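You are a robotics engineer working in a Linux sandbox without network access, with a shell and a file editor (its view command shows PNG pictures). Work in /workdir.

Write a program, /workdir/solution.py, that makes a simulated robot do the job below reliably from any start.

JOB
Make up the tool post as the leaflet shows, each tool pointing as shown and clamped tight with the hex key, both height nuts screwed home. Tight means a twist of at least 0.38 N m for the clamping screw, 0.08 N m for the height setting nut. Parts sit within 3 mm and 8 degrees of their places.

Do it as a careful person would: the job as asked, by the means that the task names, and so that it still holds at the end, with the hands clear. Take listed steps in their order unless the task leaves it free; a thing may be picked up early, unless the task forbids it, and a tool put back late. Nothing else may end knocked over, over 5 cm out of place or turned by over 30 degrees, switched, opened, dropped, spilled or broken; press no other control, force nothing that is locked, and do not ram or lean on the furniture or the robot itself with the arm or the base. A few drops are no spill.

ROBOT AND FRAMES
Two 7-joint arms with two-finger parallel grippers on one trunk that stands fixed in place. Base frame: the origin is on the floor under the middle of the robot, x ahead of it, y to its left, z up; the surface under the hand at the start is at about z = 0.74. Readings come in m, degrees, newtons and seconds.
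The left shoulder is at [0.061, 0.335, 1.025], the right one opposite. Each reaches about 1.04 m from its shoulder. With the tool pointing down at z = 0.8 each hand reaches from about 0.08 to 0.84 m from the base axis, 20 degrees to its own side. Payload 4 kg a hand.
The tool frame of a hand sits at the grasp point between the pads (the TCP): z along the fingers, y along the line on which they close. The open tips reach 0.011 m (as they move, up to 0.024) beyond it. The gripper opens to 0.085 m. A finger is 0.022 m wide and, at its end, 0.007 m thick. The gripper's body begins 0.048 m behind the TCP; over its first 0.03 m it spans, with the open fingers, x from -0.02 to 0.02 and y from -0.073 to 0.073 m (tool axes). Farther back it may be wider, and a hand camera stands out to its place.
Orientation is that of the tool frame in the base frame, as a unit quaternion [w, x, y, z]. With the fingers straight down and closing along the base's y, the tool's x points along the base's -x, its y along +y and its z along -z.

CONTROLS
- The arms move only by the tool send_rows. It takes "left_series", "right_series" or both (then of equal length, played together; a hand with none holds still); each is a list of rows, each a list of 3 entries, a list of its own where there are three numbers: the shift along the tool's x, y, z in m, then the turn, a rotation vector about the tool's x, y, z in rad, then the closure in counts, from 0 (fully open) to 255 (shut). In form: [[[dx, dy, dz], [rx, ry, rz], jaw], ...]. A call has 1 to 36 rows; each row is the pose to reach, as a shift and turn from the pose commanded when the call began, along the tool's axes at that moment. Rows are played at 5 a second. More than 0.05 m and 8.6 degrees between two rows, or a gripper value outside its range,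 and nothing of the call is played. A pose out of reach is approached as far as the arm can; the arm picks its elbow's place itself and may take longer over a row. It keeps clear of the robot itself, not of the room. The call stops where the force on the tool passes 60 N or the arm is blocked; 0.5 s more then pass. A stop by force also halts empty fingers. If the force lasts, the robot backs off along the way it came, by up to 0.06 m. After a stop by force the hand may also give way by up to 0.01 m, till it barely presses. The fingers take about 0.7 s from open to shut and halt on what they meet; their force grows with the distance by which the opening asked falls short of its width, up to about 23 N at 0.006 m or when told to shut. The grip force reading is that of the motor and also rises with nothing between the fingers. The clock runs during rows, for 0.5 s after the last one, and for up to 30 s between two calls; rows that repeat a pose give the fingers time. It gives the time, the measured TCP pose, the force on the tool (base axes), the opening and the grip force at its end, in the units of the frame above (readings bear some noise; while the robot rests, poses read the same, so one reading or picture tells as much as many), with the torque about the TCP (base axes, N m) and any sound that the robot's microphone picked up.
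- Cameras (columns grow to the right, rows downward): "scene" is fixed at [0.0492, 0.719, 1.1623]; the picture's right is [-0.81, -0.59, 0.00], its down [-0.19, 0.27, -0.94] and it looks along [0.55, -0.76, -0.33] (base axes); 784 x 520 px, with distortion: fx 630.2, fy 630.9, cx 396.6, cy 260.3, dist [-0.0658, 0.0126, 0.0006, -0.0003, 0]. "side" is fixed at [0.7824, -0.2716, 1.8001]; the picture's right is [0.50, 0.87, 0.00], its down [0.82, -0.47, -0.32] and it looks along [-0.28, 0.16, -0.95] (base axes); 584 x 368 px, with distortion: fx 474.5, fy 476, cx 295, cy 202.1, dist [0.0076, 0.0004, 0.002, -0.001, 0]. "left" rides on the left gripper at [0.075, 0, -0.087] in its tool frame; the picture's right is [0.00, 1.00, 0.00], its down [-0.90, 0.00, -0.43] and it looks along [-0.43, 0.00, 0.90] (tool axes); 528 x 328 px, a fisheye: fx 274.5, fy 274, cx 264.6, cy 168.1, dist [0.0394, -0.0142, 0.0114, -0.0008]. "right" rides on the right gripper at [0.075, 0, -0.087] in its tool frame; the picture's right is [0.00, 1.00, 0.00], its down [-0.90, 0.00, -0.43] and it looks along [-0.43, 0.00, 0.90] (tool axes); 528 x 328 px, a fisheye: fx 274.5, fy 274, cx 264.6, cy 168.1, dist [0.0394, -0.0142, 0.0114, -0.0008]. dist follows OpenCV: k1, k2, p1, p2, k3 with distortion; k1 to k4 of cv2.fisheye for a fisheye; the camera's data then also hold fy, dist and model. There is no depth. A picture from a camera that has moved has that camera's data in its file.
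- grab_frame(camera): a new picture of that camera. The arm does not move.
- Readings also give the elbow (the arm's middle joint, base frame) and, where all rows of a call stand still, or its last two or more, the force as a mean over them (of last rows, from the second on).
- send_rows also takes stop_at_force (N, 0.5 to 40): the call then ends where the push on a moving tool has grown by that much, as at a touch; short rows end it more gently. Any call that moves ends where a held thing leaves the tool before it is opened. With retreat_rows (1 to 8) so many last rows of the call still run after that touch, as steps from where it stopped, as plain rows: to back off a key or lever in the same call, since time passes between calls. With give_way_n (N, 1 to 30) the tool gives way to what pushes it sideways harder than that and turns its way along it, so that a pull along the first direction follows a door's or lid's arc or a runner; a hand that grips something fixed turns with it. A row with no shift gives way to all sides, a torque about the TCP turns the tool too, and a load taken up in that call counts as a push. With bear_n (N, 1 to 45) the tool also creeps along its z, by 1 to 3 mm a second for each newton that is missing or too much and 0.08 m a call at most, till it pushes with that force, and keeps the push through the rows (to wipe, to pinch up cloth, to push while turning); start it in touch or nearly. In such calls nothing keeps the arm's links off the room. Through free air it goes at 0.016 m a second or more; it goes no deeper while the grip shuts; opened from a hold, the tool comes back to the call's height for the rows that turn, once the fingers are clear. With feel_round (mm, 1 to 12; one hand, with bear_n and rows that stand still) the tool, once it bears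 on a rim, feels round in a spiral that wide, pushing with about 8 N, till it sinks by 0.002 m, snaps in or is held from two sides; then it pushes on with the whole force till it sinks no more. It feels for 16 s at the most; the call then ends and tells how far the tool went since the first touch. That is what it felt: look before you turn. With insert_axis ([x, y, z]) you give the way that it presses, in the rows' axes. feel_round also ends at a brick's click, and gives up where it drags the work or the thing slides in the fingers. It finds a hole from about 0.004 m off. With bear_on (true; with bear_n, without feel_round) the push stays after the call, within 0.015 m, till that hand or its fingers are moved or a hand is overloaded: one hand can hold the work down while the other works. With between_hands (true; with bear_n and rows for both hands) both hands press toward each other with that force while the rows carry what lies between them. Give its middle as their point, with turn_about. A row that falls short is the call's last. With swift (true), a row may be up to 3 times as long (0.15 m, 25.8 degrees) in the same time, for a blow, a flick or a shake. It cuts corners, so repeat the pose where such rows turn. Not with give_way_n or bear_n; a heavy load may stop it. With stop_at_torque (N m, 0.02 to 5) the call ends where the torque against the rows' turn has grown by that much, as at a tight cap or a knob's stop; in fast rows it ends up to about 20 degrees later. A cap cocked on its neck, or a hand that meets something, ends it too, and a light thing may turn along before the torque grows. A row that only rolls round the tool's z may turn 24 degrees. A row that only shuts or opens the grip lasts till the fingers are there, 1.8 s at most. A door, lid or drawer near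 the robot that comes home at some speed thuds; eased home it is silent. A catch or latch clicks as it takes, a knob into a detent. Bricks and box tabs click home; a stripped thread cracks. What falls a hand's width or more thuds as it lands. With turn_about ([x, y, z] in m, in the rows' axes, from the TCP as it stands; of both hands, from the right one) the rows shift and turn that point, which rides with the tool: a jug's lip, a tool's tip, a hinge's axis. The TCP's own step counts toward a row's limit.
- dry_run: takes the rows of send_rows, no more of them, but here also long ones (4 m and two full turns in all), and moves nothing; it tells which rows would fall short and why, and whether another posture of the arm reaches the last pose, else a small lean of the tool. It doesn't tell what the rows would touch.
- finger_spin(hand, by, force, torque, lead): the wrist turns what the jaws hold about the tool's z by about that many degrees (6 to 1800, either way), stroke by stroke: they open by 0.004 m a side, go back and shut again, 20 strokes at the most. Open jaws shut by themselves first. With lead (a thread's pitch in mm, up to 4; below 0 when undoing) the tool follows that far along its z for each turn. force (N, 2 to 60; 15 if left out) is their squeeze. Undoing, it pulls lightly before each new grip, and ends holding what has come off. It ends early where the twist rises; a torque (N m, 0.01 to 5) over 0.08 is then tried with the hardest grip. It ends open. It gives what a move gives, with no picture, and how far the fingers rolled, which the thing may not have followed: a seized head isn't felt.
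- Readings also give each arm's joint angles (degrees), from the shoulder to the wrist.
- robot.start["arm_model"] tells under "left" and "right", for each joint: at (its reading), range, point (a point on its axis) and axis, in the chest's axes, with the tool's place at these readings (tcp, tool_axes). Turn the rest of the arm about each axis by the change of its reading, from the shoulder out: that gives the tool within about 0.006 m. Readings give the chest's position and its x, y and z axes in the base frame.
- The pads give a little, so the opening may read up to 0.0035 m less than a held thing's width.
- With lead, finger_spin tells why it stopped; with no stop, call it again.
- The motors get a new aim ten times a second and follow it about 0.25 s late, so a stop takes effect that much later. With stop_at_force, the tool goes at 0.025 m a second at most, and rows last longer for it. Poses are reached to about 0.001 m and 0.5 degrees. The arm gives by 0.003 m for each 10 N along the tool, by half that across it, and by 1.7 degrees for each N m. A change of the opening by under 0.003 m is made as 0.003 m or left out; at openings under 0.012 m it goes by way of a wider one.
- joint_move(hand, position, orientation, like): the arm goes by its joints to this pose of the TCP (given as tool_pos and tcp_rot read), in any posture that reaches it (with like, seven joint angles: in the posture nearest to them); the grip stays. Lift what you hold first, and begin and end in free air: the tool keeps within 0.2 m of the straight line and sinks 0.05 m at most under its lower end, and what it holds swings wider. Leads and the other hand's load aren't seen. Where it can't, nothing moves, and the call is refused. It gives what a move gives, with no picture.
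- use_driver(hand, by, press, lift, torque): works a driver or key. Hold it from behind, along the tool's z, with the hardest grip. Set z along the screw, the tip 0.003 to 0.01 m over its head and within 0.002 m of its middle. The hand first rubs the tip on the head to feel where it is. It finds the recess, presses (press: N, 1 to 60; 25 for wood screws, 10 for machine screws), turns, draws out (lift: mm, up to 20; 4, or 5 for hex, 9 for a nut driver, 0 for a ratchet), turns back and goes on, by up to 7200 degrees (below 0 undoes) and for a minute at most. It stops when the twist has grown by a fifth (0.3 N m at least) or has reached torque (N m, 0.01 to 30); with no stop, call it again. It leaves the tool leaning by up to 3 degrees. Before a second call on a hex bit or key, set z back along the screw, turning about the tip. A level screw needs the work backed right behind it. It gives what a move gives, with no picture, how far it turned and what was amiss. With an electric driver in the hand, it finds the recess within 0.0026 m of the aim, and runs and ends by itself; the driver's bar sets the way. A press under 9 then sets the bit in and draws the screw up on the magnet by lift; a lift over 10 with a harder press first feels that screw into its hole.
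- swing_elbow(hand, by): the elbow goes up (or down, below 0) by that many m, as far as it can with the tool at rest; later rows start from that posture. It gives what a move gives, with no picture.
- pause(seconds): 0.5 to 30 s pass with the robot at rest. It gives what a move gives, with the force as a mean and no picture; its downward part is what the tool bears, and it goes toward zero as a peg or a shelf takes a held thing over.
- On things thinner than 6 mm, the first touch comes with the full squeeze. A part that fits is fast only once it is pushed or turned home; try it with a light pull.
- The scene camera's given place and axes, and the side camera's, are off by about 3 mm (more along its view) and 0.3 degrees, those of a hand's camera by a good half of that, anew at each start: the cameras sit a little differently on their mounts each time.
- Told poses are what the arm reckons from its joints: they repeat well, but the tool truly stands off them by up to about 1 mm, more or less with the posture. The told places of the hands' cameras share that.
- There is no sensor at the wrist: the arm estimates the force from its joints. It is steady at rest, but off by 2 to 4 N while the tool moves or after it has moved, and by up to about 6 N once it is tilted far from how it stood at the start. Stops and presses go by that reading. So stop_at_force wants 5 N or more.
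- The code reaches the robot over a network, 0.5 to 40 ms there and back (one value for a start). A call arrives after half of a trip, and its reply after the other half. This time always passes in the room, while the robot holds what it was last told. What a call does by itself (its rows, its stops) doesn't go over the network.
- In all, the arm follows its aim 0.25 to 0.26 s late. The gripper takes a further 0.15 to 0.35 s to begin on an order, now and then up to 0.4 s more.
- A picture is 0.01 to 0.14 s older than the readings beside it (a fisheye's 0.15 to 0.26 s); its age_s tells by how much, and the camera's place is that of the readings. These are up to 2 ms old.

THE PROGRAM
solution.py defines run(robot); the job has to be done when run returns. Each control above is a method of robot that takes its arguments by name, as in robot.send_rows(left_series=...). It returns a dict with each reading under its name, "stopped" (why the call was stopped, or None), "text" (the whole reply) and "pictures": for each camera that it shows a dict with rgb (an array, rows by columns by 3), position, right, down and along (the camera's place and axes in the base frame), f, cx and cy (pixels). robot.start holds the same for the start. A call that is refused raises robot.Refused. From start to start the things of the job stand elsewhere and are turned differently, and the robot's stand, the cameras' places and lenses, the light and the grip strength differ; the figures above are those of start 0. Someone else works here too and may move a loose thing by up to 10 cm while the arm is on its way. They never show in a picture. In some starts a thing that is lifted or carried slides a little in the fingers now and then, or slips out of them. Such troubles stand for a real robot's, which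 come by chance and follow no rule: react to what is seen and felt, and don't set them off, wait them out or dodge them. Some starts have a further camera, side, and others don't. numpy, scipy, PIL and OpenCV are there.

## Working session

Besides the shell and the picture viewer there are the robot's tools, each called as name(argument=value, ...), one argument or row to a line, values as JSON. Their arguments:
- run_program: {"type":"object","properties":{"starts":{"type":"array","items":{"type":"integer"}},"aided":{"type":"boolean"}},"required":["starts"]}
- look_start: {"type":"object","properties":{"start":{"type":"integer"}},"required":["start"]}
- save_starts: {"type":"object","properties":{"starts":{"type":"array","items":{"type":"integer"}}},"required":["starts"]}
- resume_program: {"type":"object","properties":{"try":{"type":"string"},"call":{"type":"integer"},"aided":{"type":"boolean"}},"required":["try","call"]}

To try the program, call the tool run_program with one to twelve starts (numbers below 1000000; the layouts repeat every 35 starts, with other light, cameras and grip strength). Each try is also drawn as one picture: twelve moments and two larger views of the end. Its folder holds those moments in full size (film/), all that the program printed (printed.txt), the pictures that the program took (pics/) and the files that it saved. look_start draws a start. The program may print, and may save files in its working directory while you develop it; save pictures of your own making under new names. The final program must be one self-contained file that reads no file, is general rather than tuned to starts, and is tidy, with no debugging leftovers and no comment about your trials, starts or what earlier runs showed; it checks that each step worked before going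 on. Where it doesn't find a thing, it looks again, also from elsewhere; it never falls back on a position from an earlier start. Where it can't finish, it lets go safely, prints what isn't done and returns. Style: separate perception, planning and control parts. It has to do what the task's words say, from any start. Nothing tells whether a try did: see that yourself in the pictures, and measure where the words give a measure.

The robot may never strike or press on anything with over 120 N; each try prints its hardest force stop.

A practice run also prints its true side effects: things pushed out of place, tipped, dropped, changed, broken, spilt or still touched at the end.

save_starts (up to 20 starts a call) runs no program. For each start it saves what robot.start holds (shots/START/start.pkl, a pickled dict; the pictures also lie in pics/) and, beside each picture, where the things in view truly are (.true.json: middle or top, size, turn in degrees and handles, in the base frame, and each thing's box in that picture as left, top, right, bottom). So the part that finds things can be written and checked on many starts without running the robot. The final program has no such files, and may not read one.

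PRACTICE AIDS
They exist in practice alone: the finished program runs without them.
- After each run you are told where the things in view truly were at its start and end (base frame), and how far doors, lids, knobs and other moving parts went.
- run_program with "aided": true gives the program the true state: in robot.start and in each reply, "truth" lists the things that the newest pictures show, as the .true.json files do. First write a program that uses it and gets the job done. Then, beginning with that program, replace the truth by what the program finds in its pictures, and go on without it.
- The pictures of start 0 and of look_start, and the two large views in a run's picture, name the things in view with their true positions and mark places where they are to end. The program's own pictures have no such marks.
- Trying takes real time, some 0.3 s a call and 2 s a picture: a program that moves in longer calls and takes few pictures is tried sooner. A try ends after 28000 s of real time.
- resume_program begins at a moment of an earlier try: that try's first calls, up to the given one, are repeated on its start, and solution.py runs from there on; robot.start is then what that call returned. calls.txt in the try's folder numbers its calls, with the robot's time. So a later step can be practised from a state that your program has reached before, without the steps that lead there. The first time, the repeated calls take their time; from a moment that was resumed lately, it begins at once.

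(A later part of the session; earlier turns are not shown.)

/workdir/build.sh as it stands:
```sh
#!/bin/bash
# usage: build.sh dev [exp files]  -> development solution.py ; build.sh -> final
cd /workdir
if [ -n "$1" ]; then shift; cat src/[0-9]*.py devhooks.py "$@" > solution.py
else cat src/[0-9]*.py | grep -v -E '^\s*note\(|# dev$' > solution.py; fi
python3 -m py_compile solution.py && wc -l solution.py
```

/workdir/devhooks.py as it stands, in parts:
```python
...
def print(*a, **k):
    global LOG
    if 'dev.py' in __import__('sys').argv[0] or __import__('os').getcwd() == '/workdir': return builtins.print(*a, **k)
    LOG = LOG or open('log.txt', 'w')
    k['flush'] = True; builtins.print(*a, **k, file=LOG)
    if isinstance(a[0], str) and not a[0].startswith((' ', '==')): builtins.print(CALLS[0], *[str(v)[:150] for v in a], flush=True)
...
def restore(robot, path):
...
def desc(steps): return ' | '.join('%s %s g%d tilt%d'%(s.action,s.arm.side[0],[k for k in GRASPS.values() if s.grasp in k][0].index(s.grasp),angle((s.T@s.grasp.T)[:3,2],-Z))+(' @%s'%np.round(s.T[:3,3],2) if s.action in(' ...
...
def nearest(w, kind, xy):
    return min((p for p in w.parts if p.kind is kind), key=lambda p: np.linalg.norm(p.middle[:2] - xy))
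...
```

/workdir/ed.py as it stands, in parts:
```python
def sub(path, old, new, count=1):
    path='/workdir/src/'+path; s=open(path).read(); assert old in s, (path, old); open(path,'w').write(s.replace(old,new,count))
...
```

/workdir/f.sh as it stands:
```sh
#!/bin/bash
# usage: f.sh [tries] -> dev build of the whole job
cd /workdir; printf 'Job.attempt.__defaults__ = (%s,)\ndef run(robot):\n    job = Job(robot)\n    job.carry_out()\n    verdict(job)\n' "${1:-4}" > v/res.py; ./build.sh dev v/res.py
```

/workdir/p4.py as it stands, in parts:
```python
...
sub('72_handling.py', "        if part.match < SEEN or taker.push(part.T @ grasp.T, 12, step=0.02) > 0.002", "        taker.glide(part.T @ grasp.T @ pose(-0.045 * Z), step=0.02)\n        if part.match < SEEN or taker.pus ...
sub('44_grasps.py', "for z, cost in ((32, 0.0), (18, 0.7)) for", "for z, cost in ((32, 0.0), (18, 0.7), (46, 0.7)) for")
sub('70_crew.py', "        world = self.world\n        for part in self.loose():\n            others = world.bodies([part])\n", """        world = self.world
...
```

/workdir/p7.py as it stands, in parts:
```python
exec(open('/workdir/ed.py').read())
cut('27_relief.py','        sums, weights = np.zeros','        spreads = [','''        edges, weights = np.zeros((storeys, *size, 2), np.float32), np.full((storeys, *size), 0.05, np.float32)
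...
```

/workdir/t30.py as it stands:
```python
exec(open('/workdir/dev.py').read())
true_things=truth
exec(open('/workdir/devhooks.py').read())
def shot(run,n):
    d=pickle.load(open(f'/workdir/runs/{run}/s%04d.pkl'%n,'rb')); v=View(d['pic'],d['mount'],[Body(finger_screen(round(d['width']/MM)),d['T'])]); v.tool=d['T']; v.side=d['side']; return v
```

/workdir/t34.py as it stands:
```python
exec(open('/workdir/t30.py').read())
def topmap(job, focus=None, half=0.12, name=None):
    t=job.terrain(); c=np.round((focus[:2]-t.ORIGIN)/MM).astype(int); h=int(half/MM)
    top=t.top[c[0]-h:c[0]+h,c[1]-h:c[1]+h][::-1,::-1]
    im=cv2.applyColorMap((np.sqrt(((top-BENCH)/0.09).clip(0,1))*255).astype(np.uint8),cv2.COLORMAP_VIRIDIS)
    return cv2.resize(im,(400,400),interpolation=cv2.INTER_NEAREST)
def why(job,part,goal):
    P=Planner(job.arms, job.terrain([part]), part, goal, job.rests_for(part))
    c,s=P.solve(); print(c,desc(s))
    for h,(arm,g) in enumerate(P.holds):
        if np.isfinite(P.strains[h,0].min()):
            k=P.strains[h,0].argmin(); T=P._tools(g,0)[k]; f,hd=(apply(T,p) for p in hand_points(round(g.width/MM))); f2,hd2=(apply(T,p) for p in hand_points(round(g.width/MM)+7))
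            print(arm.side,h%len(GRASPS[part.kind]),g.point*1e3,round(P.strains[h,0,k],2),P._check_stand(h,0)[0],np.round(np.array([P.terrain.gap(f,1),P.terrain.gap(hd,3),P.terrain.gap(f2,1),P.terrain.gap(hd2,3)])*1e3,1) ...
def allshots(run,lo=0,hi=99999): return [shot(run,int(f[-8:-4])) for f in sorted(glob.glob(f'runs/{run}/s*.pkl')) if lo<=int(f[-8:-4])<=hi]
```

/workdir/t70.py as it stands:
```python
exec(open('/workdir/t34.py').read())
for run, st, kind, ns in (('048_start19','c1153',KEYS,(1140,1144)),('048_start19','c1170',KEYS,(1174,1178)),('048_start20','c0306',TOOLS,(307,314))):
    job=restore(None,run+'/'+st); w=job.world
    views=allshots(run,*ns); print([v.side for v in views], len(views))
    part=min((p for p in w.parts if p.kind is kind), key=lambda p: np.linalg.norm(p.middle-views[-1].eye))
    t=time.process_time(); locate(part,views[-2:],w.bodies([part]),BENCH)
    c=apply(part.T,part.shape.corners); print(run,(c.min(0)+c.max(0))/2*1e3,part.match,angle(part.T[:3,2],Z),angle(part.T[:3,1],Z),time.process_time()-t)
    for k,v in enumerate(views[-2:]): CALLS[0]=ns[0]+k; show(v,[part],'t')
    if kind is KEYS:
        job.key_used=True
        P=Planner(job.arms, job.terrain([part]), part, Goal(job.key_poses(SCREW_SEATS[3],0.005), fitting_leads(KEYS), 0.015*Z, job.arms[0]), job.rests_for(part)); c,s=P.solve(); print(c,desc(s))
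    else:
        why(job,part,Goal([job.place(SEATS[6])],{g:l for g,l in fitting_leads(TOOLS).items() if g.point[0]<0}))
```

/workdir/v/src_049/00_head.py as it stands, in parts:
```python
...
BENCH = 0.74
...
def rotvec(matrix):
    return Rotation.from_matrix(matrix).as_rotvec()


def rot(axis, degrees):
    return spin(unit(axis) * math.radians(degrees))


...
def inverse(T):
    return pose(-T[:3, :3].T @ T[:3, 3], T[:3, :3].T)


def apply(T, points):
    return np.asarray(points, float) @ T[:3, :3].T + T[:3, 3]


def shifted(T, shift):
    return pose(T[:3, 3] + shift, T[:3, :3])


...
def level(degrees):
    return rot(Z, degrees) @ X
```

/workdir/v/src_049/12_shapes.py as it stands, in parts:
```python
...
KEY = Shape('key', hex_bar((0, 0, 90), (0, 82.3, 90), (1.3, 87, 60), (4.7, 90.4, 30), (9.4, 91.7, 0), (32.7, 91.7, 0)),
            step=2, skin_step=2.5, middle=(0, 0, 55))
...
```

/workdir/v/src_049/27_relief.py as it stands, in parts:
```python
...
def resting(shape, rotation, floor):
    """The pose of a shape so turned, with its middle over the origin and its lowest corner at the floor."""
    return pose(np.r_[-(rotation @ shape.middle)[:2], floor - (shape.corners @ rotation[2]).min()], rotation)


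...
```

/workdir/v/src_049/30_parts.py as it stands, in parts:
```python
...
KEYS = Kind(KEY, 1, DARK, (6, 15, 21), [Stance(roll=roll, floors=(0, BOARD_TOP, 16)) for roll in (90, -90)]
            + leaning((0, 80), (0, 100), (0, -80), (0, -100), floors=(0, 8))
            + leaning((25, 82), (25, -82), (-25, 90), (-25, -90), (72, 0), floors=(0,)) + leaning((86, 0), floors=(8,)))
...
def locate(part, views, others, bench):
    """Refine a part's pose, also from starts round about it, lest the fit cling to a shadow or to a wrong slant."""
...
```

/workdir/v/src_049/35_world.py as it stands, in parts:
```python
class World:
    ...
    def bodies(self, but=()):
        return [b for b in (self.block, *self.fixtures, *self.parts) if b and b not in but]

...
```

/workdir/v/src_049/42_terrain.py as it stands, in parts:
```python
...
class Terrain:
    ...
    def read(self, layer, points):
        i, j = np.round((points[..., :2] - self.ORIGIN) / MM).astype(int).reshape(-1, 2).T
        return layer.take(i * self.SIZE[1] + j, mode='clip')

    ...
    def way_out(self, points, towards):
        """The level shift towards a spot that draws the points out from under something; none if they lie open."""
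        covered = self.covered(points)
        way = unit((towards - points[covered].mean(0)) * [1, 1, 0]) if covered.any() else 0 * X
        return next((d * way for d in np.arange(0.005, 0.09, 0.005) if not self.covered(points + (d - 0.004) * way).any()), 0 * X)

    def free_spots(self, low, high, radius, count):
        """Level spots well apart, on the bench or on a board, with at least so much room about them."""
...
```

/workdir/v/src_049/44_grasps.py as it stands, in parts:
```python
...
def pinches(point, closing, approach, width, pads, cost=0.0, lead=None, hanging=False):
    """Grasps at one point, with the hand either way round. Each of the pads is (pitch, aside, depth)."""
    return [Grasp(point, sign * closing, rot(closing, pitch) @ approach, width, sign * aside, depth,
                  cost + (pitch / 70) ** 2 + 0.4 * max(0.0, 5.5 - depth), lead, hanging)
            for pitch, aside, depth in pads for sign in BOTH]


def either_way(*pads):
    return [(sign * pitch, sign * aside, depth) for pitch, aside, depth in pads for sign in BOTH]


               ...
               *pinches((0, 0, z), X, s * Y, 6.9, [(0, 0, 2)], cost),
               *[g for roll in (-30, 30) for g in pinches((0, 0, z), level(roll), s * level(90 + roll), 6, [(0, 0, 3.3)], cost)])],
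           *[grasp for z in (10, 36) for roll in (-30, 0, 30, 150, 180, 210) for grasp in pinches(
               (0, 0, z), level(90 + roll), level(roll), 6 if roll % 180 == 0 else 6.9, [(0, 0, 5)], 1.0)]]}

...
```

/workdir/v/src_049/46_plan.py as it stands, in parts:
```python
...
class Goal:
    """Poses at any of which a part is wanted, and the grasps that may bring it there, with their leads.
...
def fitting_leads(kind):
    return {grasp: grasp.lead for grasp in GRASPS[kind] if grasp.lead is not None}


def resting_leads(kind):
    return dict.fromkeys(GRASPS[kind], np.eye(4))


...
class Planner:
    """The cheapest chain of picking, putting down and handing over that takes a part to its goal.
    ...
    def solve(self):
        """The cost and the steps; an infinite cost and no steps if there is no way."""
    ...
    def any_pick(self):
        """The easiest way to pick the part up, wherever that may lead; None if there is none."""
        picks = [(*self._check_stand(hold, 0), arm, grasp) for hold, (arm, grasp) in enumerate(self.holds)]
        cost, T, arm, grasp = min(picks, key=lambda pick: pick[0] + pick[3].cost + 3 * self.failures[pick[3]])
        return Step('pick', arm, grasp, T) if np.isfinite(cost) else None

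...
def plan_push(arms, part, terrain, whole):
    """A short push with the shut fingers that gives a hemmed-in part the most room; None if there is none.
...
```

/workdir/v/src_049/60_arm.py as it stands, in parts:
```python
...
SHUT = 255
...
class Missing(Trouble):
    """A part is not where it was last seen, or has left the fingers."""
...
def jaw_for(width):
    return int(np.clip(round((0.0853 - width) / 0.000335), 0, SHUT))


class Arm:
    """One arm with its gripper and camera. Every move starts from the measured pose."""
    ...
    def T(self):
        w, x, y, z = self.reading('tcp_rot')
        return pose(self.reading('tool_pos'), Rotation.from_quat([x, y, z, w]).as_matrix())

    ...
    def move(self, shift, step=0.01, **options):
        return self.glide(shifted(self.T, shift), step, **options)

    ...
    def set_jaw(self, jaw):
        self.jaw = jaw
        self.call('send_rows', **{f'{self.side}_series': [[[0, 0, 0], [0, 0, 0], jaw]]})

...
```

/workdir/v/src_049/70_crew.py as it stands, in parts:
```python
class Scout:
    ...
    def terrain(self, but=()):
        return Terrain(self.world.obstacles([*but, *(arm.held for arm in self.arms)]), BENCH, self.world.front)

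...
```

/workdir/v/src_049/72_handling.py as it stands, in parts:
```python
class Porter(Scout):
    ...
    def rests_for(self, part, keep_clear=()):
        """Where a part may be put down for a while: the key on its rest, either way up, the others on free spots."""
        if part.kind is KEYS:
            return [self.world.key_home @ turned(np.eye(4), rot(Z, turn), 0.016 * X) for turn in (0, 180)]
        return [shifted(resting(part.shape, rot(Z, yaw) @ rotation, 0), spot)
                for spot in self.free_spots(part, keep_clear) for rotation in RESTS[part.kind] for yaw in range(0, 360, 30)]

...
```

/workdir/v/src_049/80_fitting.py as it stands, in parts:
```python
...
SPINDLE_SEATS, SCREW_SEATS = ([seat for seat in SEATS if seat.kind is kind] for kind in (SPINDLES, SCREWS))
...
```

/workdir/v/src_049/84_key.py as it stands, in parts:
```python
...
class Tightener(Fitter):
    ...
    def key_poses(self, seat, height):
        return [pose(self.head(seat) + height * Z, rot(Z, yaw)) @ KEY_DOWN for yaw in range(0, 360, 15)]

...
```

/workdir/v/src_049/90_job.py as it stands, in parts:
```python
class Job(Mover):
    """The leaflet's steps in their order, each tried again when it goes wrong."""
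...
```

```bash
cd /workdir && cat > t71.py <<'EOF'
exec(open('/workdir/t34.py').read())
job=restore(None,'047_start18/c0833'); w=job.world
part=nearest(w,KEYS,np.array([0.585,0.211])); seat=SCREW_SEATS[2]
rng=np.random.default_rng(1)
for st in KEYS.stances[8:10]:
  for k in range(3):
    spots=job.free_spots(part); spot=spots[rng.integers(min(6,len(spots)))]
    part.T=shifted(resting(KEY,rot(Z,rng.uniform(0,360))@st.rotation,0),spot); print(np.degrees(rotvec(st.rotation)).round(),spot, apply(part.T,np.array([[0,0,0],[0,0,0.0917],[0.0327,0,0.0917]]))[:,2]-BENCH)
    goal=Goal([w.key_home], resting_leads(KEYS))
    P=Planner(job.arms, job.terrain([part]), part, goal, job.rests_for(part)); c,s=P.solve(); a=P.any_pick(); print(c,desc(s), a and desc([a]))
    if k==0: why(job,part,goal)
EOF
python3 t71.py; grep -n "KEY\b" src/12_shapes.py | head
```

```text
[ 88. -20.  20.] [ 0.52 -0.07  0.74] [0.   0.   0.02]
inf  None
inf 
left 40 [ 0.  0. 32.] 0.85 inf [-10.5   7.8 -12.    6.3]
left 45 [ 0.  0. 32.] 0.17 inf [-0.7 32.5 -1.1 32.1]
left 46 [ 0.  0. 32.] 0.17 inf [-0.7 32.5 -1.1 32.1]
left 52 [ 0.  0. 18.] 0.85 inf [-10.5   7.8 -12.    6.3]
left 57 [ 0.  0. 18.] 0.17 inf [-0.7 32.5 -1.1 32.1]
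left 58 [ 0.  0. 18.] 0.17 inf [-0.7 32.5 -1.1 32.1]
left 64 [ 0.  0. 46.] 0.85 inf [-10.5   7.8 -12.    6.3]
left 69 [ 0.  0. 46.] 0.17 inf [-0.7 32.5 -1.1 32.1]
left 70 [ 0.  0. 46.] 0.17 inf [-0.7 32.5 -1.1 32.1]
right 41 [ 0.  0. 32.] 0.85 inf [-10.5   7.6 -12.    6.3]
right 45 [ 0.  0. 32.] 0.17 inf [-0.7 32.5 -1.1 32.1]
right 46 [ 0.  0. 32.] 0.35 inf [-0.7 32.5 -1.1 32.1]
right 53 [ 0.  0. 18.] 0.85 inf [-10.5  -0.  -12.   -1.5]
right 57 [ 0.  0. 18.] 0.17 inf [-0.7 32.5 -1.1 32.1]
right 58 [ 0.  0. 18.] 0.36 inf [-0.7 32.5 -1.1 32.1]
right 65 [ 0.  0. 46.] 0.85 inf [-10.5   7.8 -12.    6.3]
right 69 [ 0.  0. 46.] 0.18 inf [-0.7 32.5 -1.1 32.1]
right 70 [ 0.  0. 46.] 0.34 inf [-0.7 32.5 -1.1 32.1]
[ 88. -20.  20.] [ 0.61 -0.38  0.74] [0.   0.   0.02]
inf  None
[ 88. -20.  20.] [ 0.7  -0.38  0.74] [0.   0.   0.02]
inf  None
[-88. -20. -20.] [0.74 0.43 0.74] [0.   0.   0.02]
inf  None
inf 
left 11 [ 0.  0. 32.] 0.29 inf [-0.7 32.5 -1.1 32.1]
left 12 [ 0.  0. 32.] 0.18 inf [-0.7 32.5 -1.1 32.1]
left 23 [ 0.  0. 18.] 0.35 inf [-0.7 32.5 -1.1 32.1]
left 24 [ 0.  0. 18.] 0.22 inf [-0.7 32.5 -1.1 32.1]
left 35 [ 0.  0. 46.] 0.28 inf [-0.7 32.5 -1.1 32.1]
left 36 [ 0.  0. 46.] 0.17 inf [-0.7 32.5 -1.1 32.1]
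[-88. -20. -20.] [ 0.52 -0.38  0.74] [0.   0.   0.02]
inf  None
[-88. -20. -20.] [ 0.7  -0.38  0.74] [0.   0.   0.02]
inf  None
43:KEY = Shape('key', hex_bar((0, 0, 90), (0, 82.3, 90), (1.3, 87, 60), (4.7, 90.4, 30), (9.4, 91.7, 0), (32.7, 91.7, 0)),
```

```bash
cd /workdir && python3 - <<'EOF'
exec(open('/workdir/ed.py').read())
sub('44_grasps.py', "s * level(90 + roll), 6, [(0, 0, 3.3)], cost)", "s * level(90 + roll), 6, [(0, 0, 2)], cost)")
EOF
./f.sh 7; python3 t71.py | grep -v '^left\|^right'; python3 t70.py | grep -v '^left\|^right'
```

```text
3113 solution.py
[ 88. -20.  20.] [ 0.52 -0.07  0.74] [0.   0.   0.02]
22.755900491295268 pick l g46 tilt5 | pass r g0 tilt62 @[ 0.5  -0.01  0.98] | pass l g38 tilt46 @[ 0.49 -0.    0.96] | place l g38 tilt0 pick l g46 tilt5
22.755900491295268 pick l g46 tilt5 | pass r g0 tilt62 @[ 0.5  -0.01  0.98] | pass l g38 tilt46 @[ 0.49 -0.    0.96] | place l g38 tilt0
[ 88. -20.  20.] [ 0.61 -0.38  0.74] [0.   0.   0.02]
23.0385429081506 pick r g46 tilt5 | pass l g0 tilt62 @[0.62 0.01 0.98] | pass r g37 tilt26 @[0.62 0.   0.96] | place r g37 tilt0 pick r g46 tilt5
[ 88. -20.  20.] [ 0.7  -0.38  0.74] [0.   0.   0.02]
23.0244778683151 pick r g46 tilt5 | pass l g0 tilt62 @[0.62 0.01 0.98] | pass r g37 tilt26 @[0.62 0.   0.96] | place r g37 tilt0 pick r g46 tilt5
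[-88. -20. -20.] [0.74 0.43 0.74] [0.   0.   0.02]
22.84300714370493 pick l g12 tilt5 | pass r g0 tilt62 @[ 0.62 -0.01  0.97] | pass l g38 tilt46 @[ 0.49 -0.    0.96] | place l g38 tilt0 pick l g12 tilt5
22.84300714370493 pick l g12 tilt5 | pass r g0 tilt62 @[ 0.62 -0.01  0.97] | pass l g38 tilt46 @[ 0.49 -0.    0.96] | place l g38 tilt0
[-88. -20. -20.] [ 0.52 -0.38  0.74] [0.   0.   0.02]
inf  None
[-88. -20. -20.] [ 0.7  -0.38  0.74] [0.   0.   0.02]
22.877080669348995 pick r g11 tilt5 | pass l g0 tilt60 @[0.49 0.01 0.96] | pass r g37 tilt26 @[0.62 0.   0.96] | place r g37 tilt0 pick r g11 tilt5
['right', 'right'] 2
048_start19 [604.94  -7.28 755.87] 0.7518853927870724 72.12569369069242 68.3123796965902 1.098430783
inf 
['right', 'right'] 2
048_start19 [609.84  -8.47 755.9 ] 0.7377686782547842 72.1668309580056 69.14889891302383 1.9767481189999998
inf 
['right', 'right'] 2
048_start20 [482.68 220.58 746.01] 0.739867022062986 89.80533363081916 179.7807936367536 0.6913154340000007
14.245390978203774 pick r g27 tilt0 | pass l g1 tilt50 @[ 0.51 -0.    0.94] | put l g1 tilt0 @[0.64 0.28 0.74] | pick l g5 tilt0 | place l g5 tilt0
```

```bash
cd /workdir && cat > t72.py <<'EOF'
exec(open('/workdir/t34.py').read())
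run, st, kind, ns = ('048_start19','c1153',KEYS,(1140,1144))
job=restore(None,run+'/'+st); w=job.world
views=allshots(run,*ns)
part=min((p for p in w.parts if p.kind is kind), key=lambda p: np.linalg.norm(p.middle-views[-1].eye))
locate(part,views[-2:],w.bodies([part]),BENCH)
job.key_used=True
goal=Goal(job.key_poses(SCREW_SEATS[3],0.005), fitting_leads(KEYS), 0.015*Z, job.arms[0])
P=Planner(job.arms, job.terrain([part]), part, goal, job.rests_for(part)); c,s=P.solve(); a=P.any_pick(); print(c,desc(s), a and desc([a]))
why(job,part,goal)
print((inverse(w.block.T)@part.T@np.array([[0,0,0,1],[0,0,0.0917,1],[0.0327,0,0.0917,1]]).T).T*1e3)
if a: print(job.terrain([part]).way_out(apply(part.T, part.shape.skin), (a.T@a.grasp.T)[:3,3]))
push=plan_push(job.arms, part, job.terrain([part]), job.terrain()); print(push and (push[0].side, push[1], push[2], push[3]))
cv2.imwrite('v/a.png', np.hstack([cv2.resize(views[-1].rgb[:,:,::-1],(644,400)), topmap(job, part.middle)]))
EOF
python3 t72.py
```

```text
inf  None
inf 
right 73 [ 0.  0. 10.] 0.26 inf [-3.2 17.8 -3.7 17.3]
right 74 [ 0.  0. 10.] 0.26 inf [-3.2 17.8 -3.7 17.3]
right 85 [ 0.  0. 36.] 0.27 inf [ -1.1  34.2  -1.  -12. ]
right 86 [ 0.  0. 36.] 0.27 inf [ -1.1  34.2  -1.  -12. ]
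[[ -19.64 -129.31    2.98 1000.  ]
 [ -54.59  -49.35   31.15 1000.  ]
 [ -69.94  -45.96    2.48 1000.  ]]
None
```

View /workdir/v/a.png

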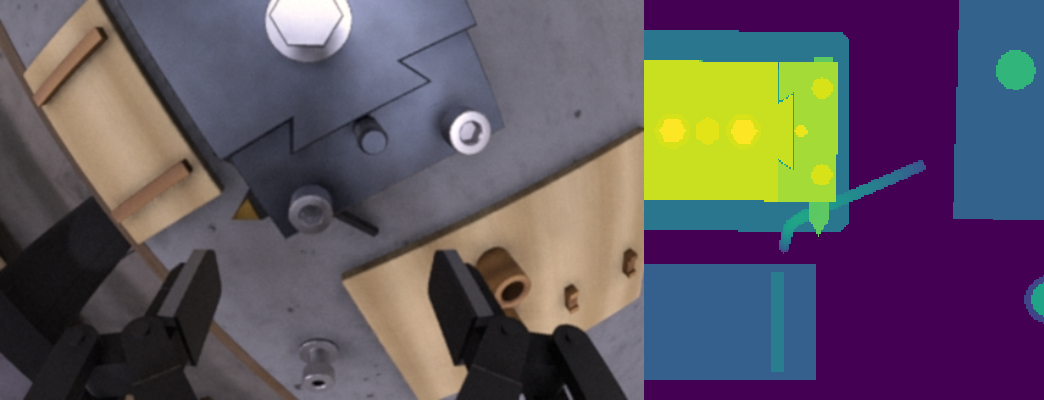

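```bash
cd /workdir && python3 - <<'EOF'
exec(open('/workdir/ed.py').read())
sub('44_grasps.py', """           *[grasp for z in (10, 36) for roll in (-30, 0, 30, 150, 180, 210) for grasp in pinches(
               (0, 0, z), level(90 + roll), level(roll), 6 if roll % 180 == 0 else 6.9, [(0, 0, 5)], 1.0)]]}""",
"""           *[grasp for z, pads in ((36, [(0, 0, 5)]), (14, [(0, 0, 2), *either_way((18, 0, 4))]))
             for roll in (-30, 0, 30, 150, 180, 210) for grasp in pinches(
                 (0, 0, z), level(90 + roll), level(roll), 6 if roll % 180 == 0 else 6.9, pads, 1.0)]]}""")
EOF
./f.sh 7; time python3 t72.py
```

```text
3114 solution.py
inf  pick l g87 tilt6
inf 
left 87 [ 0.  0. 14.] 0.24 0.7369850418683797 [ 2.1 17.4  1.7 17.5]
left 88 [ 0.  0. 14.] 0.73 1.2257998928069316 [ 2.1 17.4  1.7 17.5]
right 73 [ 0.  0. 36.] 0.27 inf [ -1.1  34.2  -1.  -12. ]
right 74 [ 0.  0. 36.] 0.27 inf [ -1.1  34.2  -1.  -12. ]
right 85 [ 0.  0. 14.] 0.26 9.259400942022998 [ 0.8 21.8  0.4 21.4]
right 86 [ 0.  0. 14.] 0.26 9.259400942022998 [ 0.8 21.8  0.4 21.4]
right 87 [ 0.  0. 14.] 0.29 0.7904698909971861 [ 2.1 17.4  1.7 17.5]
right 88 [ 0.  0. 14.] 0.29 0.7904698909971861 [ 2.1 17.4  1.7 17.5]
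right 89 [ 0.  0. 14.] 0.24 inf [-3.6  3.5 -4.   3.5]
right 90 [ 0.  0. 14.] 0.35 inf [-3.6 11.6 -4.  11.1]
[[ -19.64 -129.31    2.98 1000.  ]
 [ -54.59  -49.35   31.15 1000.  ]
 [ -69.94  -45.96    2.48 1000.  ]]
[ 0.01 -0.03  0.  ]
None
real	0m4.520s
user	0m4.348s
sys	0m0.292s
```

```bash
cd /workdir && cat > inject.py <<'EOF'

# Practice only: let go of a part on purpose now and then, to exercise the recovery.
_rng = np.random.default_rng()
DROP = {'t': None, 'key': int(_rng.choice(5, p=[0.12, 0.22, 0.22, 0.22, 0.22])), 'pick': int(_rng.integers(1, 17)), 'keys': 0, 'picks': 0}
_pick, _withdraw, _call2 = Job.pick, Job.withdraw_key, Arm.call
def _arm_drop(job, lo, hi): DROP['t'] = job.arms[0].readings['t'] + _rng.uniform(lo, hi)
def pick(self, arm, part, grasp):
    _pick(self, arm, part, grasp)
    if part.kind is KEYS:
        if DROP['key'] == 0: DROP['key'] = -1; _arm_drop(self, 0, 6)
    else:
        DROP['picks'] += 1
        if DROP['picks'] == DROP['pick']: _arm_drop(self, 0, 6)
def withdraw_key(self, arm, key, axis):
    _withdraw(self, arm, key, axis); DROP['keys'] += 1
    if DROP['keys'] == DROP['key']: _arm_drop(self, 0, 5)
def call2(self, control, **a):
    name = self.side + '_series'
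    if DROP['t'] is not None and self.held and list(a) == [name] and len(a[name]) > 1 and a[name][0][2] == SHUT:
        k = max(0, int((DROP['t'] - self.readings['t']) / 0.2))
        if k < len(a[name]):
            DROP['t'] = None; part, self.held = self.held, None
            rows = a[name][:k] + [[r[0], r[1], jaw_for(self.width + 0.01)] for r in (a[name][k:] + a[name][-1:] * 3)[:3]]
            _call2(self, control, **{name: rows[-36:] if len(rows) <= 36 else rows[:36]})
            self.set_jaw(jaw_for(self.width + 0.01)); self.set_jaw(SHUT)
            if self.width > 0.002: self.set_jaw(jaw_for(0.06)); self.move(0.03 * Z); self.set_jaw(SHUT)
            part.T = self.T @ self.grip
            print('INJECTED drop of', part.kind.name, np.round(part.middle, 3).tolist())
            raise Missing(part)
    return _call2(self, control, **a)
Job.pick, Job.withdraw_key, Arm.call = pick, withdraw_key, call2
EOF
cat > fi.sh <<'EOF'
#!/bin/bash
cd /workdir; ./f.sh ${1:-6} >/dev/null; ./build.sh dev inject.py v/res.py
EOF
chmod +x fi.sh; ./fi.sh 6
```

```text
3145 solution.py
```

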